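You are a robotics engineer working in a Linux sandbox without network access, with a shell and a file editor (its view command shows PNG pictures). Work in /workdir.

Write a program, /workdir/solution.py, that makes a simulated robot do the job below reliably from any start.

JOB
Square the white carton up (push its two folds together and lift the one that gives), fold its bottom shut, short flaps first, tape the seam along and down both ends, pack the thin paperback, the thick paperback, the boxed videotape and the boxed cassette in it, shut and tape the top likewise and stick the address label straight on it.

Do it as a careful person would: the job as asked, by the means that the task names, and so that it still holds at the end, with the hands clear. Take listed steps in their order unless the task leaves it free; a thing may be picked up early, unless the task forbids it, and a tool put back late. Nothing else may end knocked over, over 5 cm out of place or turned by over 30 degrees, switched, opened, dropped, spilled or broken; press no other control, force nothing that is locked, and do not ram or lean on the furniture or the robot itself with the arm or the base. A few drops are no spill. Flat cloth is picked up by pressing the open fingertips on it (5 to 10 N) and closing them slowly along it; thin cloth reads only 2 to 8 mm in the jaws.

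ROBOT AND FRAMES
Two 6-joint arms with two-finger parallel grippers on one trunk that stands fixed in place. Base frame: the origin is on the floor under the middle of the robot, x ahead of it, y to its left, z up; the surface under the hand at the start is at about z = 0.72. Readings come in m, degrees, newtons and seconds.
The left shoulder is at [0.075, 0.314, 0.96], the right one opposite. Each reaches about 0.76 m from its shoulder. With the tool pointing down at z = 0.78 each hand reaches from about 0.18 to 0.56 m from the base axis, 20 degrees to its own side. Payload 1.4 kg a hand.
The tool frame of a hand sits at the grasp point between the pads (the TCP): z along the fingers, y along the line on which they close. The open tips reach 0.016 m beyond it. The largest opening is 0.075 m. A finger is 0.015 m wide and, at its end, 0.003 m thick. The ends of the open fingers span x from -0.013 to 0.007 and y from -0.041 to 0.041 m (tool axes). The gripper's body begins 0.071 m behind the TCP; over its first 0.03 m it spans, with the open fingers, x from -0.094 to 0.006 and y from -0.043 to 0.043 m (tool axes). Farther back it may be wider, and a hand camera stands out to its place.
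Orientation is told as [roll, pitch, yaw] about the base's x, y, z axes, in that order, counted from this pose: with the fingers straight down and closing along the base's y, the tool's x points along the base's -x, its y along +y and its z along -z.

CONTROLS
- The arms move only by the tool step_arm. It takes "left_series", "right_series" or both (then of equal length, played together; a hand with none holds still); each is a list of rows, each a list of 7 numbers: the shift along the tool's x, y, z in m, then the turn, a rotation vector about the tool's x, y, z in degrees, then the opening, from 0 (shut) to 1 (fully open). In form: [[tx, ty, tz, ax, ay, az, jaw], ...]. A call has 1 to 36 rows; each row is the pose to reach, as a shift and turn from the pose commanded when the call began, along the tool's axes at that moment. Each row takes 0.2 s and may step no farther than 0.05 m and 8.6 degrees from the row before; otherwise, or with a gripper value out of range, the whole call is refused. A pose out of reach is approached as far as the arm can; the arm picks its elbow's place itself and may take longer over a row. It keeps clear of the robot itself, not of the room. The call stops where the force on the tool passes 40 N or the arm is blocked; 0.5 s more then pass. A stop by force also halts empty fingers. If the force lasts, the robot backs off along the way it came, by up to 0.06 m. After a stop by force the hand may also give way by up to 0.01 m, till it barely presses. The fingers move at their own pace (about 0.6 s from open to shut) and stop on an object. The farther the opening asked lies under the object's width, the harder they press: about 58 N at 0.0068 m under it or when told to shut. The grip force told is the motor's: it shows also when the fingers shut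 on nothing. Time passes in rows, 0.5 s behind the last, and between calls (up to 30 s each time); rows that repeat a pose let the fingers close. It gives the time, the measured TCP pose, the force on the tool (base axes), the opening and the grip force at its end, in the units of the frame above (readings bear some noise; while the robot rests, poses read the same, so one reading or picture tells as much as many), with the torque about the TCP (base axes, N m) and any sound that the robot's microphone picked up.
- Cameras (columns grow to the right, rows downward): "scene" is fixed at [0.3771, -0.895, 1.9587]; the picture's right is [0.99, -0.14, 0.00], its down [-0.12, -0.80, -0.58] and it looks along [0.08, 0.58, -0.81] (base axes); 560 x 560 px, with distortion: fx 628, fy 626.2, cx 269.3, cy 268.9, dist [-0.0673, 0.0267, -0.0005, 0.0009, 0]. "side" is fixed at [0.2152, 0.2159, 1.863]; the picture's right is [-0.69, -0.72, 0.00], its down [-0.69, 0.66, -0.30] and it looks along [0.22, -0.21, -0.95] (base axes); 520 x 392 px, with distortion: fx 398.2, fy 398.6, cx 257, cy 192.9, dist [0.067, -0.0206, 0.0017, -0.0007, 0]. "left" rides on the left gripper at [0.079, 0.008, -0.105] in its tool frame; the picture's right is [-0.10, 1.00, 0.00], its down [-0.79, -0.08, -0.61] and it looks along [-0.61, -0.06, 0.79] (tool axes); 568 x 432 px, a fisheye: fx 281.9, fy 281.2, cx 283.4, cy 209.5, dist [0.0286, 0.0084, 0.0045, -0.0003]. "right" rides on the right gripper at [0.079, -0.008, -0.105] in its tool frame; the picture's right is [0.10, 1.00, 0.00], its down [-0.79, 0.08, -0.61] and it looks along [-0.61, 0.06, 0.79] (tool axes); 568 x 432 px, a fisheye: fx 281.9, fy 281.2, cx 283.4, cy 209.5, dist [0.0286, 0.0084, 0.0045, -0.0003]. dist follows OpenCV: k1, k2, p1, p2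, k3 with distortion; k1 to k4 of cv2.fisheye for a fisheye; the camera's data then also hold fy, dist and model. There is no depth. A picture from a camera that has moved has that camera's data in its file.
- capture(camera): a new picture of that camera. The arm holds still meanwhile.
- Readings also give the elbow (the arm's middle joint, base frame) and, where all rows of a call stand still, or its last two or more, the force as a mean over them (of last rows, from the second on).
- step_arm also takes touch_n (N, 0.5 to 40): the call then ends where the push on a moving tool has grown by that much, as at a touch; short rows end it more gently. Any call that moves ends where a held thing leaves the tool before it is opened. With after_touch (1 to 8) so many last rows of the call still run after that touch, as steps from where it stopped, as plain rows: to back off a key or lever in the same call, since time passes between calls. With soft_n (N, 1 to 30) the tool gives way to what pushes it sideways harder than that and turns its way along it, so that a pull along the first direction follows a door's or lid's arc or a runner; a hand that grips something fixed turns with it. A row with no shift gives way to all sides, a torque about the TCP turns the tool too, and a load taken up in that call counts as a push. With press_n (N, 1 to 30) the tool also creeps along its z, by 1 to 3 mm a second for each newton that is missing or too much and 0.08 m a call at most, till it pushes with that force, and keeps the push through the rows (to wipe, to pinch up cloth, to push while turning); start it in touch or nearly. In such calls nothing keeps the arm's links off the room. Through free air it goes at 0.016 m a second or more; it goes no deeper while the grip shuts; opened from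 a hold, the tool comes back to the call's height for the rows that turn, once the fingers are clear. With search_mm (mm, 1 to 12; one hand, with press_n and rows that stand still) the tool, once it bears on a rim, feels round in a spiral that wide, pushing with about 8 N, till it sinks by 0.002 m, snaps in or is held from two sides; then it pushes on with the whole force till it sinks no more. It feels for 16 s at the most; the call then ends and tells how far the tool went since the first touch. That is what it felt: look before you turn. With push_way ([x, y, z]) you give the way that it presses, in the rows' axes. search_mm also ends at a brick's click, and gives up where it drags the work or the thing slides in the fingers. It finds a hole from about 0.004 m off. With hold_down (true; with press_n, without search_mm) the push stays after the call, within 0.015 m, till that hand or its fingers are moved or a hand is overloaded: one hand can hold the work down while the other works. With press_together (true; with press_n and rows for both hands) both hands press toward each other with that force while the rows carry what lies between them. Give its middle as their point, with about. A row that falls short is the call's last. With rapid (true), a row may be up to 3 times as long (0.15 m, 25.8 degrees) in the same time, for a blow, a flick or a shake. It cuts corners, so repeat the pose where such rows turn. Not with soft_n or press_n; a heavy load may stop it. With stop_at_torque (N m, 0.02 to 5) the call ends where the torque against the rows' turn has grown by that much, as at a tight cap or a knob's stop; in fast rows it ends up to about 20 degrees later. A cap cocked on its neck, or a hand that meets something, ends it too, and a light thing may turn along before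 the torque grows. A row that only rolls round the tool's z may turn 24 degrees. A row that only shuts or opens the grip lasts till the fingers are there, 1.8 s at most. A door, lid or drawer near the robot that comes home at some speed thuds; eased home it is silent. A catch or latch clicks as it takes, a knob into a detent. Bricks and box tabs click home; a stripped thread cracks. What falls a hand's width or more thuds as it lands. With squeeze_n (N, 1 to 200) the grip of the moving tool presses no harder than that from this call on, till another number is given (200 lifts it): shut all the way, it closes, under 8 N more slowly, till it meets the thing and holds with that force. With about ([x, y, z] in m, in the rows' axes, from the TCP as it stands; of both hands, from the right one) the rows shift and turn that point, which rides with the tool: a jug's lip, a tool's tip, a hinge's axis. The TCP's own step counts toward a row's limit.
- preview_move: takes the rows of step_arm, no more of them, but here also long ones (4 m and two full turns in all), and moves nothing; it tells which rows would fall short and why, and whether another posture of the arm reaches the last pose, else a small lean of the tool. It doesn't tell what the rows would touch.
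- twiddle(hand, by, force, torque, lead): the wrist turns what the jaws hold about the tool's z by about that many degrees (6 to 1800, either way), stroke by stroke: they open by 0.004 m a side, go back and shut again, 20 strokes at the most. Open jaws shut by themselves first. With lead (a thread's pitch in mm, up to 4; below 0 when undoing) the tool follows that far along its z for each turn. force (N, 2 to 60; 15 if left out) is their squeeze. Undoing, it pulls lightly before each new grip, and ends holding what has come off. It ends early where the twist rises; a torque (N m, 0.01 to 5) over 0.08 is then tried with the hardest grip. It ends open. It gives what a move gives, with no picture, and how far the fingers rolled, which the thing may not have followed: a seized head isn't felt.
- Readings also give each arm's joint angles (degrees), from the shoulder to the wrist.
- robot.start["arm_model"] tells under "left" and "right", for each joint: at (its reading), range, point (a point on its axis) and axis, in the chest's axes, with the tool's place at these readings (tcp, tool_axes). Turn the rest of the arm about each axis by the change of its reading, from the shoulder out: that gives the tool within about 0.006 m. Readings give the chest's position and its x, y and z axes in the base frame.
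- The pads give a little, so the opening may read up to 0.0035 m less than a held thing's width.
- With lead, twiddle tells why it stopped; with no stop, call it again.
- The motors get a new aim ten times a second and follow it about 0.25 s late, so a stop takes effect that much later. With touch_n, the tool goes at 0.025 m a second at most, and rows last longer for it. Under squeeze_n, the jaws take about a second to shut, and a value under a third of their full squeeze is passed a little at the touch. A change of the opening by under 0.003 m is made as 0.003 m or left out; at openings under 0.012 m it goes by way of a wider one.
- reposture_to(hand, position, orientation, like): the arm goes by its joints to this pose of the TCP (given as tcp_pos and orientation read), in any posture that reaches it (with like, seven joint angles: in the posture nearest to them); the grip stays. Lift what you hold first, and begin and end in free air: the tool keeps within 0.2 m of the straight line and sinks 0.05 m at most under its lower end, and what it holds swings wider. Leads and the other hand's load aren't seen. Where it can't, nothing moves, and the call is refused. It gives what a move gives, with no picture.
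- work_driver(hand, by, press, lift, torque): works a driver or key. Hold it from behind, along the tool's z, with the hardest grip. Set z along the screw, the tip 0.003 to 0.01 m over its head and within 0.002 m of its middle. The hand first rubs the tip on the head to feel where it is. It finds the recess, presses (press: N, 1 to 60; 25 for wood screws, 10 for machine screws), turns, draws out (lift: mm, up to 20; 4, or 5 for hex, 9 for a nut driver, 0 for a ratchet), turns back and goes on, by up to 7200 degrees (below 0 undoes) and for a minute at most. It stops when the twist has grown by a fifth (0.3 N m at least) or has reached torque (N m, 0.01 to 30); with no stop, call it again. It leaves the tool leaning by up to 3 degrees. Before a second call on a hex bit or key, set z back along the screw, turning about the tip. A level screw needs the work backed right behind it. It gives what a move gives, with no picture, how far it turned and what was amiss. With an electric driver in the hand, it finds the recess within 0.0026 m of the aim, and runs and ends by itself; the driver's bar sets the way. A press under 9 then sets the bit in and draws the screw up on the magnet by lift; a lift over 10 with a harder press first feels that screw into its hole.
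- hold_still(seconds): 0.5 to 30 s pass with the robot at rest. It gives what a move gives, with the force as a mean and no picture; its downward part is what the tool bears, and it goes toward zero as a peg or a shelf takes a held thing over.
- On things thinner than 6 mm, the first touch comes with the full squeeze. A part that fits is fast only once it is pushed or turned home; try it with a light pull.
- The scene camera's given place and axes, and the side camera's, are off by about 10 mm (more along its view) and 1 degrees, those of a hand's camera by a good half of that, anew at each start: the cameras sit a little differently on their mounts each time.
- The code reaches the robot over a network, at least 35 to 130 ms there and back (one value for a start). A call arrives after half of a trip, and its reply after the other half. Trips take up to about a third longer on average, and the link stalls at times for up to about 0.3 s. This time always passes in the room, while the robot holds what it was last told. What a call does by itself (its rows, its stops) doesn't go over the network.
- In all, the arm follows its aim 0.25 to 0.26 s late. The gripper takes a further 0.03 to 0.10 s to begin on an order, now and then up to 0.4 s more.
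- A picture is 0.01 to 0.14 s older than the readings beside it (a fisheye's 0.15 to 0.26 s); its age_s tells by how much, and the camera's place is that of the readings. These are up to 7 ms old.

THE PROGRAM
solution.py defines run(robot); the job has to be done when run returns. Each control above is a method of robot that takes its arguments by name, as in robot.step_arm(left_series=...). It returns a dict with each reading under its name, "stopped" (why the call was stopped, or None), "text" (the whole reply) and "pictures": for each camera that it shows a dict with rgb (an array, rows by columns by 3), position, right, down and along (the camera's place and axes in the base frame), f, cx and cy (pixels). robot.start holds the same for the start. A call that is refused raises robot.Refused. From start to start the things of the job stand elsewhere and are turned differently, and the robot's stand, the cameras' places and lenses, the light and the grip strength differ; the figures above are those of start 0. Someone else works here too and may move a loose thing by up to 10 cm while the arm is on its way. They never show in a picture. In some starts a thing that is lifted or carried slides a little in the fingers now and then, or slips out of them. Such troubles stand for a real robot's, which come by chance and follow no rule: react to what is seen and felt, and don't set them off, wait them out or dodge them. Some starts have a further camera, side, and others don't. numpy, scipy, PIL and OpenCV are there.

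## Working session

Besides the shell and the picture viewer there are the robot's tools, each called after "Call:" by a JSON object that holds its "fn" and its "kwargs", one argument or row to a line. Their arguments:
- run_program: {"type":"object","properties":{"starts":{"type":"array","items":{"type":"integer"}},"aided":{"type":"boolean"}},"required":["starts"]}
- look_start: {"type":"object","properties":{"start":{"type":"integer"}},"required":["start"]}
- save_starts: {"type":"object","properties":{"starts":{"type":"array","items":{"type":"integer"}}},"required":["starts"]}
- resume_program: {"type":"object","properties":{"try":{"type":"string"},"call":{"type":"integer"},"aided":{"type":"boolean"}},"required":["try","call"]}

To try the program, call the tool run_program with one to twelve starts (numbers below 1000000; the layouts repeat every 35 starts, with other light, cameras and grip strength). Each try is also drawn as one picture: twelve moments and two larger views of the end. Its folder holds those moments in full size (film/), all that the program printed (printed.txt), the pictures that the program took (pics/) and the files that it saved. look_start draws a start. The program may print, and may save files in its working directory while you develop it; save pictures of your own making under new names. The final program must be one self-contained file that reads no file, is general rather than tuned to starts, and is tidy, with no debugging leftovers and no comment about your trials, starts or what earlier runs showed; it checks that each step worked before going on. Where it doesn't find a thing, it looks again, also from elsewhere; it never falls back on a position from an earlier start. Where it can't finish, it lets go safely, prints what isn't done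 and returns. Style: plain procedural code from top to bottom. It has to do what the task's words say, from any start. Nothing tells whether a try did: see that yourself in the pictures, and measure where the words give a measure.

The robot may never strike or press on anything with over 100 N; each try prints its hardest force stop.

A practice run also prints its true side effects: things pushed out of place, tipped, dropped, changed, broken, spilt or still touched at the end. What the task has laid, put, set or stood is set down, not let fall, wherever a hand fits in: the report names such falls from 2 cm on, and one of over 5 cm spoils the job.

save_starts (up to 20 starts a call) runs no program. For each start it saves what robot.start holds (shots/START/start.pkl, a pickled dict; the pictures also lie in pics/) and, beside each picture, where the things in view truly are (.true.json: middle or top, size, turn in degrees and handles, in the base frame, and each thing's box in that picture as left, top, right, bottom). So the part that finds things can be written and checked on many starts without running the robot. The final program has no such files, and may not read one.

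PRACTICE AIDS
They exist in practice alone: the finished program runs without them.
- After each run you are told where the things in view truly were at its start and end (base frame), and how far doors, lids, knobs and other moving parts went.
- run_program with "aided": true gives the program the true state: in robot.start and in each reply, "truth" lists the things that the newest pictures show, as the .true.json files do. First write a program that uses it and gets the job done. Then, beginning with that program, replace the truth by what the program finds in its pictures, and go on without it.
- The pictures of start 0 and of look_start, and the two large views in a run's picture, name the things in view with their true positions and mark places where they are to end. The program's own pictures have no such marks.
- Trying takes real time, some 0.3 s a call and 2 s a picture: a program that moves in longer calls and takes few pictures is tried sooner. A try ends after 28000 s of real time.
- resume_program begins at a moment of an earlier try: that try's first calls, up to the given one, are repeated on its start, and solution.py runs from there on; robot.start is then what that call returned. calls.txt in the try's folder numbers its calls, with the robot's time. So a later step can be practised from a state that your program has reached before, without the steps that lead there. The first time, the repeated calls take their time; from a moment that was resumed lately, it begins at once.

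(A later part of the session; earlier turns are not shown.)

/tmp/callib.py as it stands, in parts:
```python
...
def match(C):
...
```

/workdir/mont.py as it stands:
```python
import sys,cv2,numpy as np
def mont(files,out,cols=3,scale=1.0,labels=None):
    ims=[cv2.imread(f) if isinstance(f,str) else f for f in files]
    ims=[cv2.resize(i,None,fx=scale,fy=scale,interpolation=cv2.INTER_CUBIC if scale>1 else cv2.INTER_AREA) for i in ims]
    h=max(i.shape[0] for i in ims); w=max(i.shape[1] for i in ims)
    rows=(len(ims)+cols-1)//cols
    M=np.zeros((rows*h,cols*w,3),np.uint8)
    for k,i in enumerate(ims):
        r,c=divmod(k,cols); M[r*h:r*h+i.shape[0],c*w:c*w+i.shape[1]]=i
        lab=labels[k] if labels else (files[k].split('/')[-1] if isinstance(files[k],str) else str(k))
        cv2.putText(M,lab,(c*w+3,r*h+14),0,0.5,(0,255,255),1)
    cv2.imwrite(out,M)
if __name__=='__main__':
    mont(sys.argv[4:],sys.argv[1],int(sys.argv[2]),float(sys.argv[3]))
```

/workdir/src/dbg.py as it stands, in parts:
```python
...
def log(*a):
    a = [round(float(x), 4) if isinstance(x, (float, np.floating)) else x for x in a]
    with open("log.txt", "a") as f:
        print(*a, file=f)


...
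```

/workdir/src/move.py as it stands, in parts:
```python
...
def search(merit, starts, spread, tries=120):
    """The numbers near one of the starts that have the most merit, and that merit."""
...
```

```bash
cd /workdir; cat src/turn.py; cat src/fold.py
```

```text
# ---------------------------------------------------------------- turning the carton between both hands

def end_grip(h, x, c, clear=0.0, force=0.0):
    """A hand's shut fingertips at the middle of an end wall; x tells how it is toed in, pitched and rolled."""
    side = (1, -1)[h == "right"]
    d, m, u = c["R"].T
    R = axes(-side * sind(x[0]) * d - cosd(x[0]) * (cosd(x[1]) * u + sind(x[1]) * m), x=d) @ rot(EZ, x[2] - 90)
    return leaning(h, finger(c["at"] + side * (LONG / 2 + CARD + 0.002 + clear) * d - 0.008 * u, R, 0), -side * force * d)


def tipped(c, goal, tip, s, lift=0.0):
    """The standing carton, part of its way to (x, y, azimuth), where it is tipped toward the robot by an angle."""
    R = rot(EZ, (goal[2] - heading(c["R"][:, 0])) * min(1, 1.6 * s)) @ rot(c["R"][:, 0], tip * s) @ c["R"]
    at = c["at"] + (goal - c["at"]) * s * (2 - s)
    at[2] = TABLE + lift - R[2] @ vec(0, -WIDE / 2 - CARD, TABLE - c["at"][2])
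    return carton(at, R, c["shear"], c["flaps"])


def best_carry(c, goal, tip, pitch, lift):
    """A place near the goal for the carton, and the two hands' grips on the way there."""
    wish, things = vec(*goal, 36, pitch, 0, 36, pitch, 0), obstacles("table", "carton")

    def merit(x):
        path = [tipped(c, x[:3], tip, s, lift) for s in (0.3, 0.6, 1)]
        least = min(0.02, min(gap(carton_balls(now), things) for now in path), x[0] - 0.1 - S["edge"], (min(x[3], x[6]) - 22) / 250)
        for h, grip in zip(HANDS, (x[3:6], x[6:])):
            ways = [end_grip(h, grip, now) for now in path] + [end_grip(h, grip, now, 0.02) for now in (c, path[-1])]
            least = min(least, ease(h, ways, "carton"))
        return least - np.abs(x - wish) @ (0.06, 0.06, 2e-4, 1e-4, 5e-5, 3e-4, 1e-4, 5e-5, 3e-4)
    x, room = search(merit, [wish], (0.012, 0.015, 4, 4, 6, 4, 4, 6, 4), 120)
    log("   carry", np.round(x, 3), room)
    return x[:3], dict(left=x[3:6], right=x[6:])


def carry(goal, tip, pitch, lift):
    """Takes the standing carton between both hands, turns it, tips it by an angle and sets it down."""
    c = S["carton"]
    goal, grips = best_carry(c, goal, tip, pitch, lift)
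    end = tipped(c, goal, tip, 1)

    def both(*steps):
        return {h: [end_grip(h, grips[h], *step) for step in steps] for h in HANDS}
    approach(**{h: ways[0] for h, ways in both((c, 0.025)).items()})
    go(**both((c, 0.004), (c,), (c, 0, 7)), step=0.007, rest=1)
    check("squeezed", HANDS)
    go(**both(*[(tipped(c, goal, tip, s, lift), 0, 7) for s in np.linspace(0, 1, 9)], (tipped(c, goal, tip, 1, -0.003), 0, 7)), step=0.015, turn=5)
    go(**both((end,), (end, 0.02)), step=0.012)
    put_carton(carton(end["at"], end["R"] * vec(-1, 1, -1), 90, c["flaps"][::-1]) if tip else end)
    locate(*[c][:tip])
    check("carried")


def bring(wish, near=0.025, turn=4, room=lambda: 1.0):
    """Finds the standing carton, and carries it to a place unless it is near there and leaves the arms room."""
    locate()
    for k in range(3):
        goal = work_spot(S["carton"], wish)
        log("   bring", k, room())
        if not apart(S["carton"], goal, near + 0.01 * k, turn + 3 * k) and room() > 0.012 - 0.004 * k:
            return
        carry((*goal["at"][:2], heading(goal["R"][:, 0])), 0, 40, 0.003)


def lay_down():
    bring(WORK, 0.04, 10)
    carry((0.45, 0, 90), 90, 76, 0.014)
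    if S["carton"]["R"][2, 2] > 0.5:
        raise Again("the carton is not turned over")


# ---------------------------------------------------------------- folding an end shut

def rim_at(d=0.0, m=0.0, z=0.0):
    """A point told from the middle of the carton's upper rim, along and across the seam."""
    c = S["carton"]
    return c["at"] + c["R"] @ vec(d, m, HIGH / 2 + z)


def on_flap(k, angle, up_by, off=0.0, clear=0.0):
    hinge, along, up, out = flap(S["carton"], k, angle)
    return hinge + up_by * up + (off if k in (0, 3) else -off) * along + (CARD + clear) * out


def pinch(k, angle, lean, off, up_by, jaw):
    """The way point at which the fingers straddle a flap, leaning in its plane toward the robot."""
    _, along, up, out = flap(S["carton"], k, angle)
    along = along if k in (0, 3) else -along
    return on_flap(k, angle, up_by, off, -CARD / 2), axes(-cosd(lean) * up - sind(lean) * along, x=cosd(lean) * along - sind(lean) * up), jaw


def tilted(yaw, along, across):
    """Tool axes that lean along and across the seam."""
    R = S["carton"]["R"]
    return axes(-R @ vec(math.tan(math.radians(along)), math.tan(math.radians(across)), 1), x=R @ rot(EZ, yaw) @ EX)


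def short_pinch(k, angle, up_by=0.068, jaw=0.0):
    return pinch(k, angle, 32, -0.002, up_by, jaw)


def take_flap(h, k, ways, squeeze):
    """Pinches a flap; ways gives the way points before it and round it for the flap's angle."""
    for guess in (0, 35, 50, 15, 0):
        before, there = ways(S["carton"]["flaps"][0, k])
        go(**{h: [before, there]}, step=0.02, rest=1)
        settle(times=k % 2, **{h: there})
        go(**{h: (None, None, 0)}, rest=2, squeeze_n=squeeze)
        log("   flap", k, S[h]["width"])
        if 0.001 < S[h]["width"] < 0.012:
            return S["carton"]["flaps"][0, k]
        go(**{h: [there] * 3 + [before]})
        S["carton"]["flaps"][0, k] = guess
        watch(*HANDS)
    raise Trouble("a flap is not gripped")


def crease_short(k):
    """The right hand bends a short flap in till it stays aslant, and keeps hold of it."""
    def ways(angle):
        return short_pinch(k, angle, 0.125, 0.6), short_pinch(k, angle, jaw=0.6)
    approach(right=ways(S["carton"]["flaps"][0, k])[0])
    angle = take_flap("right", k, ways, 40)
    go(right=[short_pinch(k, a) for a in (10, 20, 30, 40) if a > angle] + [short_pinch(k, 50)], rest=10)
    go(right=[short_pinch(k, a) for a in (37, 24)], rest=1)
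    S["carton"]["flaps"][0, k] = 24


def crease_near_flap():
    bring(WORK)
    crease_short(0)
    go(right=[short_pinch(0, 24, jaw=0.3), short_pinch(0, 24, jaw=0.6), short_pinch(0, 24, 0.125, 0.6)])


def fold_short_flaps(depth):
    """Ends with the right hand's open fingertips holding both short flaps down by this depth."""
    crease_short(2)
    watch("left"); check("creased 2")

    def push(angle, force, clear=0.0):
        way = finger(on_flap(0, angle, np.interp(angle, (30, 60, 100), (0.06, 0.056, 0.048)), 0, clear),
                     tilted(0, np.interp(angle, (30, 95), (42, 55)), 0), 0)
        return leaning("left", way, -force * flap(S["carton"], 0, angle)[3])

    def bear(force):
        return leaning("left", finger(on_flap(0, 106, 0.044), tilted(0, 74, 0), 0), -force * EZ, rim_at(0.105))
    travel("left", push(20, 0, 0.025))
    go(left=[push(*step) for step in ((25, 0), (40, 2), (55, 3.5), (70, 4.5), (85, 5.5), (100, 6))] + [bear(6), moved(bear(13), -0.004 * EZ)], step=0.012)
    watch(flaps=(100, 0, 24, 0)); check("bear", ["left"])

    def press(angle, lean, force, off=0.0, jaw=0.6):
        R, out = short_pinch(2, lean)[1], flap(S["carton"], 2, angle)[3]
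        return leaning("right", finger(on_flap(2, angle, 0.056, off, 0.0023), R, jaw, np.sign(R[:, 1] @ flap(S["carton"], 2, lean)[3])), -force * out)
    go(right=[press(26, 24, 0, 0, jaw) for jaw in (0.2, 0.4, 0.6)] + [press(*step) for step in (
        (40, 24, 2), (55, 20, 3.5), (70, 14, 5, 0.005), (85, 7, 5, 0.01), (100, 0, 5, 0.012), (120, 0, 5, 0.012))], step=0.012, rest=15)
    watch(flaps=(100, 0, 110, 0)); check("pressed", ["right"])
    go(right=[plug(-0.006, 0.6, -0.035), plug(-0.006, 0.8, -0.018), plug(-0.006, 1, -0.003), plug(-0.006, 1, -0.002, 0.025)], step=0.008)
    watch(); check("slid", ["right"])
    for _ in range(4):
        lack = (rim_at(-0.002) - finger_now("right")) @ S["carton"]["R"][:, 0]
        if abs(lack) > 0.002:
            go(right=(S["right"]["aim"][0] + np.clip(0.7 * lack, -0.004, 0.004) * S["carton"]["R"][:, 0],), step=0.003)
    go(right=moved(S["right"]["aim"] + (1,), (0.006 - depth) * EZ))
    go(left=[moved(bear(0), 0.02 * EZ), finger(rim_at(0.1, 0, 0.04), tilted(0, 55, 0), 0), finger(rim_at(0.16, 0, 0.05), tilted(0, 55, 0), 0)])
    watch(); check("plugged", ["right"])


def plug(z, jaw=1.0, d=0.0, m=0.018):
    return finger(rim_at(d, m, z), tilted(90, 0, 22), jaw)


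def crease_long(k, plugged=False):
    """Bends a long flap over the short ones till it stays aslant; a right hand that holds these down draws out meanwhile."""
    lean = next((lean for lean in (76, 73, 70) if solve("left", *pinch(k, 78, lean, 0.104, 0.058, 0)[:2])[1] > 0), 67)

    def way(angle, jaw=0.0, off=0.104):
        return pinch(k, angle, lean, off, 0.058, jaw)
    if not plugged:
        approach(left=way(S["carton"]["flaps"][0, k], 0.5, 0.17))
    angle = take_flap("left", k, lambda a: (way(a, 0.5, 0.17), way(a, 0.5)), 200)
    if plugged:
        reply, angle = go(left=[way(10), way(20)], rest=1), 20
        log("   bent", S["left"]["width"], S["left"]["force"])
        if reply["stopped"] or S["left"]["width"] > 0.006 or not watch(flaps=(100, 0, 100, 20)):
            go(left=[way(0), way(0, 0.5), way(0, 0.5), way(0, 0.5, 0.17)])
            go(right=[plug(0.01), plug(0.04, 0.5), plug(0.1, 0, 0, 0.048)])
            S["carton"]["flaps"][0] = 50, 0, 50, 0
            raise Again("a short flap has sprung up")
    go(left=[way(a) for a in (10, 20, 30, 40) if a > angle] + [way(54)])
    if plugged:
        go(right=[plug(0), plug(0.03, 0.5, 0, 0.024), plug(0.1, 0, 0, 0.048)])
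        aside("right")
    go(left=[way(a) for a in (62, 70, 78)])
    log("   lean", lean); snap(); check("78", ["left"])
    note(S["robot"].hold_still(seconds=15))
    go(left=[way(a) for a in (66, 55, 44)] + [way(44, 0.4)] * 2 + [way(44, 0.4, 0.175)])
    S["carton"]["flaps"][0, [0, 2, k]] = 88, 88, 40
    put_carton(S["carton"])


def fold_three_flaps(depth):
    bring(WORK, 0.03, 7); check("creased 0")
    fold_short_flaps(depth)
    crease_long(3, True)


def crease_last_flap():
    bring(TAPING, 0.04, 8, room_to_tape)
    S["carton"]["flaps"][0, 1] = 0
    crease_long(1)


def crease_long_flaps():
    """Creases the long flaps till both lean in so far that one open hand spans the gap."""
    for least in (34, 33, 31, 29):
        bring(TAPING, 0.04, 8, room_to_tape); check("creased")
        k = min((1, 3), key=lambda k: S["carton"]["flaps"][0, k])
        if S["carton"]["flaps"][0, k] > least:
            return
        crease_long(k)
    raise Trouble("a long flap doesn't stay bent")


def hold_shut():
    crease_long_flaps()
    approach(left=on_both(44, 0 * EZ, 0.055, 0.15))
    go(left=on_both(44, 0 * EZ, 0.055))
    reach_to("left", on_both(44, 0 * EZ, 0.02), 1)
    go(left=[on_both(angle, -force * EZ) for angle, force in ((44, 0), (55, 4), (66, 9), (78, 14), (90, 18))], step=0.012)
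    watch("right", flaps=(90, 88, 90, 88)); check("held", ["left"])
    _, across, height = (finger_now("left") - rim_at()) @ S["carton"]["R"]
    if abs(across) > 0.006 or height > 0.012:
        go(left=[on_both(44, 0 * EZ), on_both(44, 0 * EZ, 0.055)])
        S["carton"]["flaps"][0, 1::2] = 40
        raise Again("the long flaps are not both held down")


def on_both(angle, force, above=0.0, d=0.05):
    """The left hand with a fingertip on each long flap."""
    jaw = min(1.0, (0.0768 - 0.053 * sind(angle)) / 0.04)
    return leaning("left", finger(rim_at(d, 0, 0.053 * cosd(angle) + 0.003 + above), tilted(0, 60, 0), jaw), force)
```

```bash
cd /workdir; for r in runs/11[06]_* runs/106_*; do echo -n "${r#runs/} "; grep -E "^   (bring|carry|\[held\])|mark (parked|lay|tape)" $r/log.txt | awk '/mark parked/{p=1} /mark (lay|tape)/{p=0} p&&/bring/{printf "b%s ",$3} p&&/carry/{printf "c%s ",$NF} /\[held\]/{for(i=1;i<=NF;i++) if($i=="az") printf "az%s %s%s | ",$(i+1),$(i-3),$(i-2)}'; echo; done | cut -c1-190; sed -n '/mark fold the long top/,$p' runs/116_start99/log.txt | grep -v "see gun" | cut -c1-175 | head -3; grep -n -E "!!|AGAIN|mark|TROUBLE" runs/116_start99/log.txt | sed -n '12,50p' | cut -c1-150
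```

```text
110_start77 b0.0215 az132.0 [448.-55. | b0.0214 az134.6 [455.-27. | 
110_start78 b0.0054 c0.015 b-0.0155 c0.0178 b0.0133 az132.6 [440.-11. | b0.0181 az132.1 [450.-3. | 
110_start79 b0.0203 az131.4 [447.-73. | b0.0226 az128.2 [446.-35. | 
110_start80 b0.0214 az135.9 [440.-46. | b0.0225 az131.0 [463.-27. | 
110_start81 b0.0178 az128.6 [442.-40. | b0.0219 az131.8 [461.-32. | b0.0217 az131.8 [461.-32. | 
110_start82 b0.0206 az135.1 [437.-47. | b0.0224 az129.3 [461.-32. | 
110_start83 b0.0152 az133.3 [418.-27. | b0.0119 c0.0175 b0.0061 c0.0182 b0.01 az134.6 [434.-6. | b0.0207 az133.6 [448.-12. | 
110_start84 b0.0214 az132.9 [443.-51. | b0.0216 az133.0 [452.-27. | 
110_start85 b0.0215 az134.3 [434.-45. | b0.0226 az131.3 [460.-30. | 
110_start86 b0.0204 az134.3 [438.-44. | b0.0225 az130.8 [458.-21. | 
110_start87 b0.0208 az130.7 [445.-51. | b0.0213 az131.7 [455.-25. | 
110_start88 b0.0212 az133.8 [458.-64. | b0.0215 az133.5 [456.-23. | 
116_start100 b0.0219 az130.1 [435.-41. | b0.0223 az133.5 [459.-30. | 
116_start89 b0.0217 az136.0 [438.-64. | b0.021 az133.3 [455.-30. | 
116_start90 b0.0214 az132.0 [457.-27. | b0.0222 az132.1 [454.-22. | 
116_start91 b0.0203 az132.7 [422.-45. | b0.022 az130.7 [451.-14. | 
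116_start92 b0.0139 az128.4 [449.-29. | b0.0211 az132.2 [455.-32. | 
116_start93 b0.0193 az130.4 [438.-45. | b0.0199 az131.7 [439.-46. | b0.0208 az131.9 [462.-32. | 
116_start94 b0.013 c0.0082 b-0.0023 c0.0129 b-0.0232 c0.0128 az125.0 [443.-24. | 
116_start95 b0.0209 az134.3 [429.-51. | b0.0221 az133.1 [452.-28. | 
116_start96 b0.0207 az133.6 [437.-51. | b0.0202 az129.0 [456.-20. | 
116_start97 b0.0211 az135.2 [427.-49. | b0.0222 az131.5 [460.-27. | 
116_start98 b0.0127 az129.4 [447.-20. | b0.0218 az133.7 [458.-33. | 
116_start99 b0.0205 az133.7 [438.-48. | b-0.0614 c0.0169 b0.0216 az131.3 [460.-37. | 
106_start65 
106_start66 b0.0211 az134.1 [441.-47. | b0.0216 az131.7 [447.-16. | 
106_start67 b0.0113 c0.0167 b0.0128 az129.6 [438.-32. | b0.022 az131.4 [456.-24. | 
106_start68 b0.0213 az133.0 [445.-46. | b0.021 az132.8 [445.-45. | b0.0211 az132.3 [455.-25. | 
106_start69 b0.0212 az132.9 [441.-39. | b0.0221 az130.1 [459.-32. | 
106_start70 b0.0211 az131.7 [433.-46. | b0.0219 az132.3 [451.-25. | 
106_start71 b0.0215 az137.0 [431.-51. | b-0.0625 c0.0164 b0.0152 b0.0194 az136.8 [433.-61. | b-0.3371 c-0.0155 b-0.4472 c-0.0894 b-0.4733 c-0.0881 b-0.6581 c-0.0891 b-0.8232 c-0.092 b-0.8296
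106_start72 b0.0144 az128.7 [427.-36. | b0.0218 az132.3 [451.-25. | 
106_start73 b0.0175 az127.4 [431.-47. | b0.0206 az132.1 [451.-33. | 
106_start74 b0.0213 az134.2 [446.-57. | b0.0207 az131.7 [455.-32. | 
106_start75 b0.0217 az131.4 [440.-54. | b0.0222 az131.5 [462.-27. | 
106_start76 b0.0084 c0.0181 b0.0053 c0.0174 b-0.0147 c0.0173 b-0.0069 c0.017 b-0.0073 c0.0179 b0.0048 az132.5 [435.5. | b0.0171 az134.6 [452.12. | 
#### mark fold the long top flaps call 640 t 926.7
#### mark parked call 640 t 926.7
   bring 0 -0.0614
154:#### mark tape the bottom call 362 t 525.4
161:#### mark lay the carton down call 381 t 558.2
163:   !! call 393 step_arm stopped in row 3 (left hand): the held thing left the tool; the commanded pose is now the measured one
166:#### mark stand the carton on its bottom call 404 t 585.9
175:#### mark over call 429 t 615.2
185:#### mark pack the thin paperback call 441 t 631.8
193:#### mark over call 462 t 656.7
203:#### mark pack the thick paperback call 474 t 674.2
213:#### mark over call 500 t 703.7
223:#### mark pack the boxed videotape call 512 t 721.7
232:#### mark over call 534 t 747.9
242:#### mark pack the boxed cassette call 546 t 764.8
245:#### mark crease the near top flap call 561 t 783.7
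260:   !! call 604 step_arm stopped in row 5 (left hand): the force on the tool passed its limit at 44 N (the readings are from after the stop); the c
264:#### mark fold the short top flaps call 608 t 856.2
273:   !! call 636 step_arm stopped in row 6 (left hand): the force on the tool passed its limit at 42 N (the readings are from after the stop); the c
277:#### mark fold the long top flaps call 640 t 926.7
278:#### mark parked call 640 t 926.7
289:#### mark held call 672 t 976.4
327:   !! call 737 step_arm stopped in row 2 (left hand): the force on the tool passed its limit at 46 N (the readings are from after the stop); the c
330:#### mark hold call 739 t 1044.4
351:   !! call 770 step_arm stopped in row 17 (left hand): the force on the tool passed its limit at 40 N (the readings are from after the stop); the 
359:   !! call 781 step_arm stopped in row 7 (right hand): the force on the tool passed its limit at 50 N (the readings are from after the stop) (hand
361:   !! call 785 step_arm stopped in row 4 (right hand): the force on the tool passed its limit at 43 N (the readings are from after the stop); the 
365:   TROUBLE the carton is not found
366:   !! call 823 step_arm stopped in row 17 (right hand): the force on the tool passed its limit at 56 N (the readings are from after the stop); the
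```

```bash
cd /workdir; sed -n '243,290p' runs/116_start99/log.txt | grep -v "see gun" | cut -c1-190; cat src/stand.py | sed -n 1,100p; grep -n "def work_spot" -A16 src/*.py | cut -d- -f3- | cut -c1-200
```

```text
   bring 0 1.0
   flap 0 0.0025
#### mark crease the near top flap call 561 t 783.7
   bring 0 1.0
   [creased 0] t=787.1 n=567 at [455. -28. 784.] az 132.2 sh 90 fl [24. -1.  2.  4.] seen 0.87 | err [-0. -2. -2.] 0.7 tilt 90 | b-1 f-1 l24 l90 r-1
   flap 2 0.0027
   [creased 2] t=800.8 n=578 at [458. -29. 784.] az 132.2 sh 90 fl [24. -1. 27.  4.] seen 0.86 | err [-1. -0. -2.] -0.3 tilt 90 | b-1 f-1 l24 l90 r24
   [bear] t=807.6 n=582 at [461. -33. 783.] az 132.4 sh 94 fl [100.  -2.  28.   2.] seen 0.67 | err [-1. -0. -3.] -0.0 tilt 90 | b-1 f-1 l94 l90 r24
        l tip [65. -3.  1.] err [-35.  -8.  60.] rerr [-4. 15. -1.] F [-0.  1. 11.] w 0.0
   [pressed] t=814.7 n=585 at [462. -33. 783.] az 132.0 sh 95 fl [100.  -6. 110.   0.] seen 0.71 | err [-1. -1. -2.] -0.5 tilt 90 | b-1 f-1 l94 l90 r94
        r tip [-39.   7.  -6.] err [  5. -17.  27.] rerr [-5. -0.  1.] F [ 7.  9. 29.] w 0.0447
   [slid] t=817.5 n=588 at [462. -33. 783.] az 131.8 sh 95 fl [100.  -7. 110.  -0.] seen 0.77 | err [-1. -1. -2.] -0.7 tilt 90 | b-1 f-1 l94 l90 r93
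        r tip [-11.  14.  -3.] err [ -8. -11.   2.] rerr [-2.  2.  1.] F [-3. -7.  2.] w 0.075
   [plugged] t=822.7 n=594 at [458. -29. 784.] az 132.0 sh 91 fl [100.  -1. 110.  -0.] seen 0.90 | err [-1. -0. -2.] -0.5 tilt 90 | b-1 f-1 l56 l90 r94
        r tip [-7. 17. -6.] err [-6. -7.  6.] rerr [-2.  2.  0.] F [-1. -3.  8.] w 0.075
   flap 3 0.0025
   bent 0.0046 [5.9 2.9 4.9]
   !! call 604 step_arm stopped in row 5 (left hand): the force on the tool passed its limit at 44 N (the readings are from after the stop); the commanded pose is now the mea
   lean 67
   [78] t=837.6 n=606 at [453. -30. 784.] az 134.9 sh 89 fl [100.  -2. 100.  11.] seen 0.98 | err [  5. -23.  -2.] -14.6 tilt 90 | b-1 f9 l57 l92 r94
        l tip [ 75. -25.  61.] err [0. 0. 0.] rerr [0. 0. 0.] F [-3. -1. 15.] w 0.0211
#### mark fold the short top flaps call 608 t 856.2
   bring 0 -0.0873
   carry [  0.432  -0.033 132.734  31.747  32.119   0.     36.     37.073 -11.001] -0.0053
   [squeezed] t=879.6 n=619 at [458. -51. 783.] az 146.6 sh 88 fl [88. -4. 88. 40.] seen 0.75 | err [-2. -1. -3.] -0.9 tilt 90 | b-1 f0 l56 l92 r92
        l tip [120.  -6. -73.] err [ 30. -10. -20.] rerr [-4. -8. -1.] F [ 8. -1.  2.] w 0.0
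        r tip [-115.   -1.  -74.] err [-25.  -1.  -7.] rerr [-1.  7. -0.] F [-1.  4. -1.] w 0.0
   [carried] t=893.7 n=627 at [426. -31. 784.] az 134.1 sh 87 fl [88. -3. 88. 41.] seen 0.72 | err [-2. -1. -1.] -0.4 tilt 90 | b-1 f0 l55 l92 r80
   bring 1 0.0209
   flap 1 0.0027
   !! call 636 step_arm stopped in row 6 (left hand): the force on the tool passed its limit at 42 N (the readings are from after the stop); the commanded pose is now the mea
   lean 67
   [78] t=907.4 n=638 at [426. -31. 784.] az 134.1 sh 87 fl [88.  0. 88. 41.] seen 0.72 | err [40. 29. -2.] 16.6 tilt 90 | b5 f0 l56 l90 r56
        l tip [82. 17. 60.] err [0. 0. 0.] rerr [0. 0. 0.] F [-2.  0. 15.] w 0.0208
#### mark fold the long top flaps call 640 t 926.7
#### mark parked call 640 t 926.7
   bring 0 -0.0614
   carry [  0.458  -0.039 130.158  35.811  45.442  -0.013  34.264  38.362   0.501] 0.0169
   [squeezed] t=949.3 n=653 at [442.  -9. 785.] az 99.5 sh 90 fl [88. 43. 88. 51.] seen 0.59 | err [ 1. -0. -1.] -1.0 tilt 90 | b1 f0 l55 l90 r55
        l tip [114.   2. -69.] err [ 17.  -3. -11.] rerr [-0. -4.  3.] F [9. 2. 1.] w 0.0
        r tip [-115.    4.  -74.] err [-18.  -4. -10.] rerr [-0.  5. -3.] F [-10.  -1.   1.] w 0.0
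   [carried] t=965.5 n=661 at [458. -37. 784.] az 131.4 sh 90 fl [88. 42. 88. 60.] seen 0.69 | err [ 1. -1. -1.] -0.1 tilt 90 | b1 f0 l55 l90 r55
   bring 1 0.0216
   [creased] t=965.5 n=661 at [458. -37. 784.] az 131.4 sh 90 fl [88. 42. 88. 60.] seen 0.69 | err [ 1. -1. -1.] -0.1 tilt 90 | b1 f0 l55 l90 r55
   [held] t=976.4 n=672 at [460. -37. 784.] az 131.3 sh 90 fl [90. 91. 90. 92.] seen 0.75 | err [-0. -2. -1.] -0.2 tilt 90 | b1 f0 l94 l90 r55
        l tip [55.  2. -2.] err [-52.  -8.  54.] rerr [-4. 16. -1.] F [-1. -2. 16.] w 0.0439
#### mark held call 672 t 976.4
   find gun [ 0.533 -0.251] -69.6 0.25


# ---------------------------------------------------------------- keeping track of the carton

WORK, TAPING, FACING = (0.44, -0.03, 130), (0.435, -0.04, 135), (0.41, -0.02, 86)


def apart(a, b, near, turn):
    """Whether two states of the carton differ by more than a distance or a turn."""
    return np.linalg.norm(a["at"] - b["at"]) > near or abs(wrapped(heading(a["R"][:, 0]) - heading(b["R"][:, 0]))) > turn


def best_fit(cams, guesses, **freedom):
    """The guess that fits the pictures best, near by or else farther off."""
    fits = [fit_carton(cams, guesses[0], **freedom)]
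    if fits[0]["seen"] < 0.65:
        fits += [search_carton(cams, guess) for guess in guesses]
    return max(fits, key=lambda fit: fit["seen"])


def watch(*hands, flaps=None):
    """Looks at the carton without moving, and tells whether it is where it was."""
    old = S["carton"]
    if flaps is not None:
        old["flaps"][0] = flaps
    new = best_fit(pictures(*hands), [old])
    if new["seen"] > 0.5:
        put_carton(new)
    return new["seen"] > 0.4 and not apart(old, new, 0.014, 6)


def locate(*others):
    """Takes both hands aside and finds the carton, as it was last told or as one of the other guesses."""
    guesses = [S["carton"], *others]
    aside(*HANDS)
    cams = pictures(*HANDS)
    for sideways in (0, 25, -25, None):
        c = best_fit(cams, guesses, shift=0.03, turn=10, shear=6)
        if c["seen"] > 0.45:
            S["cams"] = cams
            return put_carton(c)
        if sideways is None:
            raise Trouble("the carton is not found")
        log("   locate again", c["seen"])
        cams = []
        for h in HANDS:
            cams.append(view(h, guesses[0]["at"], sideways, 0.34))
            aside(h)
        cams += pictures()


def approach(**ways):
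    """Takes hands to way points by the carton, and makes sure that it is still there."""
    for h, way in ways.items():
        travel(h, way)
    old = S["carton"]
    if not watch(*[h for h in HANDS if h not in ways]):
        raise Again("the carton was moved")
    put_carton(old)


# ---------------------------------------------------------------- standing the carton up

def upright(x, y, azimuth, like):
    """A carton like the given one, standing on the end that is not worked on."""
    below = FLAP if like["flaps"][1].max() < 45 else CARD
    return carton(vec(x, y, TABLE + below + HIGH / 2), rot(EZ, azimuth), like["shear"], like["flaps"])


def carton_balls(c):
    return np.c_[rims(c).reshape(-1, 3)[::3], np.zeros(256)]


def work_spot(c, wish=WORK):
    """The carton standing where both hands can work on it."""
    things = obstacles("table", "carton")

    def merit(x):
        return min(gap(carton_balls(upright(*x, c)), things), 0.025) - np.abs(x - wish) @ (0.3, 0.2, 0.002)
    return upright(*search(merit, [wish], (0.01, 0.015, 2), 40)[0], c)


def stand_up():
    """Takes the lying carton by its upper long flap, carries it hanging, sets its far edge down and tips it over that edge."""
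    locate()
    c = S["carton"]
    goal = work_spot(c)
    turn = wrapped(heading(-goal["R"][:, 0]) - heading(c["R"][:, 0]))
    foot = vec(0, -WIDE / 2 - CARD, TABLE - goal["at"][2])
    first, last = c["at"] + c["R"] @ foot, goal["at"] + goal["R"] @ (foot * vec(1, -1, 1))

    def posed(tilt, bend=0.0):
        s = min(1.0, tilt / 55)
        R = rot(EZ, turn * s * s) @ rot(c["R"][:, 0], -tilt) @ c["R"]
        edge = first + (last - first) * s * (2 - s) + np.interp(tilt, (0, 25, 55, 62), (0, 0.015, 0.012, 0.001)) * EZ
        return carton(edge - R @ foot, R, c["shear"], c["flaps"] + np.array([[0, -bend * (1 - s), 0, 0], [0] * 4]))

    def grip(x, tilt):
        now = posed(tilt, x[2])
        hinge, along, up, out = flap(now, 1, now["flaps"][0, 1])
src/stand.py:74:def work_spot(c, wish=WORK):
    """The carton standing where both hands can work on it."""
    things = obstacles("table", "carton")

    def merit(x):
        return min(gap(carton_balls(upright(*x, c)), things), 0.025) - np.abs(x - wish) @ (0.3, 0.2, 0.002)
    return upright(*search(merit, [wish], (0.01, 0.015, 2), 40)[0], c)


def stand_up():
    """Takes the lying carton by its upper long flap, carries it hanging, sets its far edge down and tips it over that edge."""
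    locate()
    c = S["carton"]
    goal = work_spot(c)
    turn = wrapped(heading(-goal["R"][:, 0]) - heading(c["R"][:, 0]))
    foot = vec(0, -WIDE / 2 - CARD, TABLE - goal["at"][2])
    first, last = c["at"] + c["R"] @ foot, goal["at"] + goal["R"] @ (foot * vec(1, -1, 1))
```

```bash
cd /workdir; cat src/carton.py | sed -n 1,127p; grep -n "^def check" -A22 src/dbg.py; cat > exp/plug.py <<'E'
import glob,re,sys
for run in sorted(sum([glob.glob(f'runs/{p}_*') for p in sys.argv[1:]],[])):
    L=open(run+'/log.txt').read().split('\n'); out=''
    for i,l in enumerate(L):
        m=re.match(r'\s+\[(slid|plugged)\].*at \[(.*?)\] az \S+ sh (\d+).*seen (\S+) \| err \[\s*(\S+).*\| (.*)',l)
        if m:
            tip=re.search(r'tip \[\s*(\S+)',L[i+1])[1]
            w=m[6].split()
            out+=f"sh{m[3]} e{m[5]:>3} d{tip:>4} " + ("" if m[1]=='slid' else f"{w[2]} {w[3]} {w[4]}")+("> " if m[1]=='slid' else "")
        if l.startswith('   bent'): out+=" w"+l.split()[1][3:]
        if 'sprung' in l: out+=" SPRUNG"
        if l.startswith('#### mark fold the short') and out: print(run[5:].replace('_start',':'),'BT'['top' in l],out); out=''
E
python3 exp/plug.py 110 116
```

```text
# ---------------------------------------------------------------- the carton

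LONG, WIDE, HIGH, FLAP, CARD = 0.22, 0.15, 0.126, 0.075, 0.0035


def carton(at, R, shear=90.0, flaps=None):
    """A carton's state. R's columns run along the seam, across it and out of the end that is worked on.
    Walls and flaps 0 and 2 are the short ones; flaps[0] are at that end; a flap is shut at 90 degrees."""
    return dict(at=np.array(at, float), R=R, shear=shear, flaps=np.zeros((2, 4)) if flaps is None else np.array(flaps, float))


def lying(centre, yaw, shear):
    d = rot(EZ, yaw) @ EX
    return carton(vec(*centre[:2], TABLE + CARD + WIDE / 2 * sind(shear)), np.column_stack([d, EZ, np.cross(d, EZ)]), shear)


def wall(c, k):
    """The middle of a wall's inner face, and the directions along it and out of it."""
    d, m, u = c["R"].T
    slant = cosd(c["shear"]) * d + sind(c["shear"]) * m
    middle, along = ((LONG / 2 * d, slant), (WIDE / 2 * slant, -d), (-LONG / 2 * d, -slant), (-WIDE / 2 * slant, d))[k]
    return c["at"] + middle, along, np.cross(along, u)


def flap(c, k, angle, end=0):
    """The middle of a flap's hinge, and the directions along the hinge, up the flap and out of its outer face."""
    middle, along, out = wall(c, k)
    u = c["R"][:, 2] * (1, -1)[end]
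    hinge = middle + u * (HIGH / 2 - (CARD, 0)[k % 2])
    return hinge, along, cosd(angle) * u - sind(angle) * out, cosd(angle) * out + sind(angle) * u


def panels(c):
    """The four walls and the eight flaps as boxes."""
    boxes = []
    for k in range(4):
        middle, along, out = wall(c, k)
        boxes.append(box(middle + out * CARD / 2, ((WIDE, LONG)[k % 2], HIGH, CARD), np.column_stack([along, c["R"][:, 2], out])))
    for end, k in np.ndindex(2, 4):
        hinge, along, up, out = flap(c, k, c["flaps"][end, k], end)
        boxes.append(box(hinge + up * FLAP / 2 + out * CARD / 2, ((WIDE - 0.006, LONG)[k % 2], FLAP, CARD), np.column_stack([along, up, out])))
    return boxes


def rims(c):
    """Points round both faces of all panels."""
    t = np.linspace(-1, 1, 9)[:-1] + 0.125
    ring = np.r_[np.c_[t, -np.ones(8)], np.c_[np.ones(8), t], np.c_[-t, np.ones(8)], np.c_[-np.ones(8), -t]]
    ring = np.array([np.c_[ring, np.full(32, side)] for side in (-1, 1)])
    return np.concatenate([centre + (ring * half) @ R.T for centre, half, R in panels(c)])


def card_paint(cam):
    """How much the pixels of a picture look like white card, lit or in shade."""
    if "card" not in cam:
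        colour = np.log(cam["rgb"].astype(np.float32) + 8) - S[cam["name"]].get("cast", 0)
        r, g, b = np.float32(colour).transpose(2, 0, 1)
        tint = np.maximum(np.maximum(g, b) - r, r - b)
        cam["card"] = np.clip((0.42 - tint) / 0.34, 0, 1) * np.clip((np.minimum(r, b) - 3.9) / 1.2, 0, 1)
    return cam["card"]


def outline(cam, c):
    """Which rim points lie on the carton's outline in a picture, and the outline's outward normals there."""
    px = project(cam, rims(c)).reshape(-1, 4, 8, 2)
    along = np.gradient(px, axis=2)
    corners = px[:, :, :1] - along[:, :, :1] / 2
    mask = np.zeros(np.array(cam["hidden"].shape) * 2, np.uint8)
    for face in np.concatenate([corners, px], 2).reshape(len(px), -1, 2):
        cv2.fillPoly(mask, [np.int32(face * 32 + 8)], 1, shift=4)
    mask = cv2.morphologyEx(mask, cv2.MORPH_CLOSE, np.ones((9, 9), np.uint8))
    px, along = px.reshape(-1, 2), along.reshape(-1, 2)
    normal = along[:, ::-1] * vec(1, -1) / (np.linalg.norm(along, axis=1, keepdims=True) + 1e-9)
    probes = px[:, None] + normal[:, None] * vec(-5, -0.9, 0.9, 5)[:, None]
    inside = cv2.remap(mask, *np.float32(probes * 2 + 0.5).transpose(2, 0, 1), cv2.INTER_NEAREST) > 0
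    side = 1 * (inside[:, 1] & ~inside[:, 2:].any(1)) - 1 * (inside[:, 2] & ~inside[:, :2].any(1))
    which = np.flatnonzero((side != 0) & sample(cam, cam["hidden"], probes)[1].all(1))
    return which, normal[which] * side[which, None]


def varied(c, x):
    return carton(c["at"] + x[:3], turned(x[3:6]) @ c["R"], c["shear"] + x[6], c["flaps"] + x[7:].reshape(2, 4))


def fit_carton(cams, c, shift=0.02, turn=6.0, shear=3.0, flaps=(6.0, 2.0), tilt=0.3, rise=0.001, reaches=(24, 16, 10, 6, 4, 3)):
    """Moves a guess of the carton till its outline lies on the edges in the pictures; "seen" is the part that does."""
    prior = np.r_[shift, shift, rise, tilt, tilt, turn, shear, (np.zeros((4, 2)) + flaps).T.ravel()]
    x, seen = np.zeros(15), 0.0
    for reach in reaches:
        now, found, offsets = varied(c, x), [], np.arange(-reach - 2, reach + 3)
        points = rims(now).reshape(-1, 3)
        for cam in cams:
            which, normal = outline(cam, now)
            if len(which):
                px = project(cam, points[which])
                values, clear = sample(cam, card_paint(cam), px[:, None] + normal[:, None] * offsets[:, None])
                drop = (values[:, :-2] - values[:, 2:]) * (clear[:, :-2] & clear[:, 2:])
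                best = 1 + (drop * np.exp(-0.7 * (offsets[1:-1] / reach) ** 2))[:, 1:-1].argmax(1)
                before, peak, after = (drop[np.arange(len(px)), best + i] for i in (-1, 0, 1))
                offset = offsets[best + 1] + np.clip((after - before) / (4 * peak - 2 * before - 2 * after + 1e-6), -1, 1)
                found.append((cam, which, normal, (px * normal).sum(1) + offset, peak > 0.12))
        if not found:
            break

        def errors(x):
            points = rims(varied(c, x)).reshape(-1, 3)
            return np.concatenate([np.where(edge, (project(cam, points[which]) * normal).sum(1) - there, 99)
                                   for cam, which, normal, there, edge in found])
        x = robust_step(errors, x, prior, 0.4 * reach)
        seen = float(np.mean(np.abs(errors(x)) < 1.5))
    return dict(varied(c, x), seen=seen)


def search_carton(cams, c):
    """The best fit of the carton from the places, up to a hand's length away, at which its rims lie most on white card."""
    points, steps = 0.94 * (rims(c)[:, ::5].reshape(-1, 3) - c["at"]), np.arange(-14, 15) / 100
    shifts = (steps[:, None, None] * EX + steps[:, None] * EY).reshape(-1, 3)
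    guesses = []
    for turn in range(-45, 46, 6):
        table = c["at"] + shifts[:, None] + points @ rot(EZ, turn).T
        samples = [sample(cam, np.minimum(card_paint(cam), 0.5), project(cam, table)) for cam in cams]
        white = sum(np.where(seen, values, 0.4).mean(1) for values, seen in samples)
        guesses.append((white.max(), dict(c, at=c["at"] + shifts[white.argmax()], R=rot(EZ, turn) @ c["R"])))
    fits = [fit_carton(cams, guess) for _, guess in sorted(guesses, key=lambda g: -g[0])[:3]]
    return max(fits, key=lambda fit: fit["seen"])
138:def check(tag, hands=()):
139-    """the standing carton's estimate against the truth"""
140-    c, T = S["carton"], truth()
141-    out = f"   [{tag}] t={S['last'].get('time')} n={S['robot'].n} at {np.round(c['at'] * 1000)} az {heading(c['R'][:, 0]):.1f} sh {c['shear']:.0f} fl {np.round(c['flaps'][0])} seen {c.get('seen', 0):.2f}"
142-    t = T.get("white carton")
143-    if t and t["fresh"]:
144-        R, _ = S.get("frame", (np.eye(2), 0))
145-        w = mine(t["centre"]); k = 1 if (w - c["at"]) @ c["R"][:, 1] > 0 else 3
146-        mid, _, o = wall(c, k)
147-        out += f" | err {np.round(1000 * (mid + o * CARD / 2 - w) @ c['R'])} {wrapped(heading(c['R'][:, 0]) - t['yaw'] - heading(R[:, 0]), 180):.1f} tilt {t['tilt']}"
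148-    end = "top" if not S["racked"] else "bottom"
149-    out += " | " + " ".join(f"{n.split()[2][0]}{t['now']:.0f}" for n, t in sorted(T.items()) if t["fresh"] and (end + " flap" in n or "left wall" in n))
150-    log(out)
151-    for h in hands:
152-        top = c["at"] + HIGH / 2 * c["R"][:, 2]
153-        log("       ", h[0], "tip", np.round(1000 * (finger_now(h) - top) @ c["R"]), "err", np.round(1000 * (S[h]["p"] - S[h]["aim"][0]) @ c["R"]),
154-            "rerr", np.round(rotvec(S[h]["R"] @ S[h]["aim"][1].T) @ c["R"]), "F", np.round(S[h]["force"] @ c["R"]), "w", S[h]["width"])
155-
156-
157-def true_grip():
158-    """the hand's pose in the gun's frame, from the truth"""
159-    g, r = truth()["blue tape gun"], S["right"]
160-    h = mine(g["handles"][0]); u = unit(mine(g["centre"]) - h)
110:77 B sh92 e-2. d -6. > sh94 e-1. d -7. l102 l92 r108 w027
110:77 T sh90 e-2. d -9. > sh90 e-2. d -1. l94 l90 r93 w026
110:78 B sh91 e 3. d -9. > sh93 e 1. d -5. l104 l92 r106 w027
110:78 T sh91 e 1. d-13. > sh91 e 1. d -0. l94 l90 r92 w027
110:79 B sh92 e-1. d -9. > sh92 e-1. d -3. l107 l92 r106 w027
110:79 T sh90 e 1. d -8. > sh91 e 1. d -2. l93 l90 r92 w025
110:80 B sh87 e 1. d -8. > sh88 e-1. d -3. l103 l88 r108 w027
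110:80 T sh92 e-0. d -9. > sh93 e-0. d -1. l94 l88 r93 w027
110:81 B sh87 e 2. d -4. > sh87 e 2. d -5. l103 l88 r107 w029
110:81 T sh90 e 1. d -9. > sh91 e 2. d -3. l94 l90 r93 w025
110:82 B sh87 e 3. d -6. > sh87 e 3. d -5. l102 l87 r106 w027
110:82 T sh90 e-1. d -7. > sh92 e-1. d  1. l94 l88 r93 w027
110:83 B sh88 e 3. d -4. > sh88 e 2. d -4. l103 l88 r109 w027
110:83 T sh89 e 1. d -9. > sh90 e 1. d -0. l94 l90 r93 w027
110:84 B sh94 e-3. d -6. > sh93 e 1. d -5. l105 l92 r106 w024
110:84 T sh93 e-1. d -9. > sh90 e-1. d -7. l88 l90 r92 w024
110:85 B sh87 e 2. d -5. > sh88 e 1. d -5. l104 l88 r110 w027
110:85 T sh90 e-1. d -8. > sh91 e-1. d -1. l94 l89 r93 w027
110:86 B sh92 e 1. d -6. > sh93 e 1. d -8. l102 l92 r108 w026
110:86 T sh90 e 1. d -9. > sh91 e 1. d -2. l94 l90 r92 w026
110:87 B sh89 e-0. d -7. > sh90 e-2. d -5. l99 l89 r108 w027
110:87 T sh90 e 0. d-10. > sh90 e 1. d -2. l94 l90 r92 w027
110:88 B sh92 e-2. d -6. > sh91 e-2. d -5. l102 l91 r106 w028
110:88 T sh90 e 1. d -9. > sh91 e 1. d -1. l94 l90 r93 w025
116:100 B sh87 e 4. d-13. > sh89 e-1. d -6. l100 l92 r106 w027
116:100 T sh91 e-2. d-11. > sh92 e-1. d -1. l94 l89 r93 w026
116:89 B sh93 e 1. d -7. > sh93 e-3. d -4. l104 l92 r108 w027
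116:89 T sh91 e 2. d -7. > sh91 e 1. d -2. l94 l90 r92 w026
116:90 B sh93 e 0. d -8. > sh92 e-1. d -3. l107 l92 r105 w029
116:90 T sh90 e 1. d -8. > sh90 e 0. d -5. l94 l90 r92 w025
116:91 B sh88 e 0. d -6. > sh88 e 1. d -4. l102 l88 r107 w027
116:91 T sh91 e-1. d -8. > sh90 e-2. d -1. l94 l90 r94 w027
116:92 B sh90 e-1. d -5. > sh89 e-1. d -5. l101 l89 r108 w028
116:92 T sh91 e 1. d -8. > sh91 e 1. d -2. l94 l90 r93 w025
116:93 B sh93 e-1. d -6. > sh93 e-1. d -6. l103 l92 r108 w026
116:93 T sh91 e-0. d -8. > sh91 e 0. d -2. l93 l90 r92 w026
116:94 B sh90 e 1. d -7. > sh90 e 1. d -4. l103 l90 r105 w027
116:95 B sh92 e-3. d -7. > sh92 e-2. d -3. l98 l92 r108 w028
116:95 T sh90 e 1. d-11. > sh89 e-3. d -0. l94 l90 r93 w026
116:96 B sh86 e 2. d -5. > sh86 e 1. d -2. l101 l88 r107 w027
116:96 T sh90 e-2. d -7. > sh90 e-2. d -2. l94 l90 r94 w026
116:97 B sh86 e 9. d -6. > sh85 e11. d -5. l107 l89 r99 w027
116:97 T sh91 e 0. d -8. > sh90 e 0. d -1. l94 l90 r92 w027
116:98 B sh87 e 0. d -7. > sh84 e 6. d -5. l107 l87 r107 w026
116:98 T sh82 e15. d -9. > sh89 e-3. d 21. l94 l90 r53 w063 SPRUNGsh91 e-5. d-11. > sh90 e-4. d -3. l88 l90 r94 w026
116:99 B sh87 e 4. d -4. > sh88 e 1. d -5. l98 l88 r108 w027
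116:99 T sh95 e-1. d-11. > sh91 e-1. d -7. l56 l90 r94 w046
```

```bash
cd /workdir; cat dev.py | head -70; grep -n "^def mine" -A14 src/dbg.py; grep -n "def pictures" -B1 -A12 src/*.py | cut -d- -f3- | cut -c1-170; grep -n "def put_carton" -A8 src/*.py | cut -c1-200;  grep -n "def robust_step" -A14 src/*.py | cut -d- -f3- | cut -c1-200
```

```text
import pickle,glob,sys,json,time
for _n in open('/workdir/src/ORDER').read().split(): exec(compile(open(f'/workdir/src/{_n}.py').read(),f'/workdir/src/{_n}.py','exec'))
np.set_printoptions(precision=4, suppress=True, linewidth=200)
sys.path.insert(0,'/workdir')
from mont import mont
def start(s): return pickle.load(open(f'/workdir/shots/{s}/start.pkl','rb'))
def rundir(run=None):
    if not run: return sorted(glob.glob('/workdir/runs/*'))[-1]
    return (glob.glob('/workdir/runs/'+run) or glob.glob('/workdir/runs/'+run+'_*'))[0]
def looks(run=None,lo=0,hi=99999):
    out=[]
    for f in sorted(glob.glob(rundir(run)+'/look_*.pkl')):
        if lo<=int(f.split('_')[-2])<=hi:
            d=pickle.load(open(f,'rb')); c=d['cam']; c.update(rgb=cv2.imdecode(c['rgb'],1),truth=d['truth'],n=d['n'],state=d['state']); out.append(c)
    return out
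def states(run=None):
    out={}
    with open(rundir(run)+'/states.pkl','rb') as f:
        while True:
            try: n,t=pickle.load(f); out.setdefault(n,t)
            except EOFError: return out
def bgr(i): return np.ascontiguousarray(i[...,::-1])
def true_things(s):
    out={}
    for f in sorted(glob.glob(f'/workdir/shots/{s}/pics/*.true.json')):
        for t in json.load(open(f))['things']: out[t['name']]=t
    return out
def sheet(ims,cols,name='a',scale=1):
    ims=list(ims); ims+=[0*ims[0]]*(-len(ims)%cols)
    im=np.vstack([np.hstack(ims[k:k+cols]) for k in range(0,len(ims),cols)])
    cv2.imwrite(f'/workdir/v/{name}.png',cv2.resize(im,None,fx=scale,fy=scale,interpolation=cv2.INTER_AREA if scale<1 else cv2.INTER_CUBIC))
load_arms(start(9))
for _h in HANDS: S[_h].update(load=[],weight=None)
def surveys(*runs):
    DS=pickle.load(open('/workdir/old/survey060.pkl','rb')) if not runs else {}
    for d in sorted(sum([glob.glob(f'/workdir/runs/{r}_*/survey.pkl') for r in runs or ['*']],[])):
        run=d.split('/')[-2]; s=int(run.split('start')[1])
        if s in DS: continue
        C=looks(run)[:18]
        for c,(a,R) in zip(C,pickle.load(open(d,'rb'))): c['at'],c['R']=a,R
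        DS[s]=C
    for C in DS.values():
        for c in C: c.setdefault('name',c.get('hand'))
    return DS
LAYOUTS=pickle.load(open('/workdir/old/layouts.pkl','rb'))
def draw(cam,c,kind=None):
    im=bgr(cam['rgb']).copy() if kind is None else cv2.cvtColor(np.uint8(card_paint(cam)*255),cv2.COLOR_GRAY2BGR)
    im[cam['hidden']>0]//=2
    w,n=outline(cam,c); px=project(cam,rims(c).reshape(-1,3))
    for p in px[w]: cv2.circle(im,(int(p[0]*16),int(p[1]*16)),16,(0,0,255),-1,shift=4)
    return im

def setup(s):
    """room from the truth of a layout"""
    S.clear(); load_arms(start(s)); T=LAYOUTS[s]
    S["room"]={"table": [box((0.6, 0, TABLE - 0.05), (0.75, 2, 0.1))], "trunk": [box((-0.035, 0, 0.665), (0.41, 0.92, 0.41))]}
    flat=lambda p: vec(p[0],p[1],TABLE)
    l=T['address label']; lab=(flat(l['centre']),(l['yaw']+180)%180-90); put('label',lab)
    put('board',(beside(lab,0.065,0.068),lab[1])); put('gun',(beside(S['board'],-0.094,0.053),lab[1]+2))
    a,b=vec(*T['thin paperback']['centre']),vec(*T['boxed cassette']['centre']); rack=(flat((a+b)/2),math.degrees(math.atan2(*(b-a)[1::-1]))-90); put('rack',rack)
    for n,i in ITEMS.items(): put(n,(beside(rack,0,i['slot']),rack[1]))
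    if 'white carton' in T:
        c=T['white carton']; put_carton(lying(vec(*c['centre'])+rot(EZ,c['yaw'])@vec(0.075,0,0),c['yaw'],2))
    else:
        w=T.get('white carton left wall') or T['white carton back wall']; ax=w['axis']; yaw=math.degrees(math.atan2(ax[1],ax[0]))+90
        put_carton(lying(vec(*w['centre'])+rot(EZ,yaw)@vec(0.11 if 'left' in w['name'] else -0.075,0,0),yaw,2))
    S['edge']=0.29
    for h in HANDS: S[h]['mount']=(vec(0.079,0,-0.105),np.eye(3)); S[h].update(load=[],weight=None)
def plan_view(extra=(),size=380):
    im=np.full((size*3//5,size,3),255,np.uint8); k=size/1.3
133:def mine(p):
134-    R, t = S.get("frame", (np.eye(2), 0))
135-    return np.r_[R @ np.array(p[:2]) + t, p[2]]
136-
137-
138-def check(tag, hands=()):
139-    """the standing carton's estimate against the truth"""
140-    c, T = S["carton"], truth()
141-    out = f"   [{tag}] t={S['last'].get('time')} n={S['robot'].n} at {np.round(c['at'] * 1000)} az {heading(c['R'][:, 0]):.1f} sh {c['shear']:.0f} fl {np.round(c['flaps'][0])} seen {c.get('seen', 0):.2f}"
142-    t = T.get("white carton")
143-    if t and t["fresh"]:
144-        R, _ = S.get("frame", (np.eye(2), 0))
145-        w = mine(t["centre"]); k = 1 if (w - c["at"]) @ c["R"][:, 1] > 0 else 3
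146-        mid, _, o = wall(c, k)
147-        out += f" | err {np.round(1000 * (mid + o * CARD / 2 - w) @ c['R'])} {wrapped(heading(c['R'][:, 0]) - t['yaw'] - heading(R[:, 0]), 180):.1f} tilt {t['tilt']}"

src/things.py:96:def pictures(*hands):
    """New pictures of the fixed cameras and of these hands' cameras."""
    return [look(name) for name in S["fixed"] + list(hands)]


SHAPES = {"flat carton": (FLAT, 0.07), "gun": (GUN, 0.045), "label": (LABEL, 0.25), "board": (BOARD, 0.045), "rack": (RACK, 0.11)}


def spot_of(name, cams, centre, reach, yaw=0, turn=180, hands=HANDS):
    """Where a thing is; if it doesn't stand out in the pictures, the hands look for it from other sides."""
    shapes, enough = SHAPES[name]
    for h, sideways in [(h, sideways) for sideways in (0, 30, -30) for h in hands] + [(None, 0)]:
        at, found, contrast = find(cams, shapes, centre, reach, yaw, turn)
src/things.py:37:def put_carton(c):
src/things.py-38-    S["carton"], S["room"]["carton"] = c, panels(c)
src/things.py-39-
src/things.py-40-
src/things.py-41-def table_limits(cams):
src/things.py-42-    """Notes the table's near edge, and walls off what stands behind the bare table."""
src/things.py-43-    xs, ys = np.arange(0.15, 0.95, 0.01), np.arange(-0.4, 0.41, 0.05)
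src/things.py-44-    points = xs[:, None, None] * EX + ys[:, None] * EY + TABLE * EZ
src/things.py-45-    votes = np.zeros(points.shape[:2], np.float32)
src/calib.py:37:def robust_step(errors, x, prior, scale):
    """One step of least squares that discounts errors beyond scale and keeps x within about prior."""
    e = errors(x)
    J = np.array([errors(x + d) - e for d in np.diag(prior) * 1e-3]).T * 1e3
    dx = np.zeros(len(x))
    for _ in range(4):
        w = (1 + ((e + J @ dx) / scale) ** 2) ** -2.0 / scale ** 2
        dx = -np.linalg.solve((J.T * w) @ J + np.eye(len(x)), J.T @ (w * e) + x / prior)
    return x + dx * prior


def calibrate(cams):
    """Finds the joints' zero errors, the cameras' mounts and the arms' bases that make all pictures agree."""
    given = {}
    for c in cams:
```

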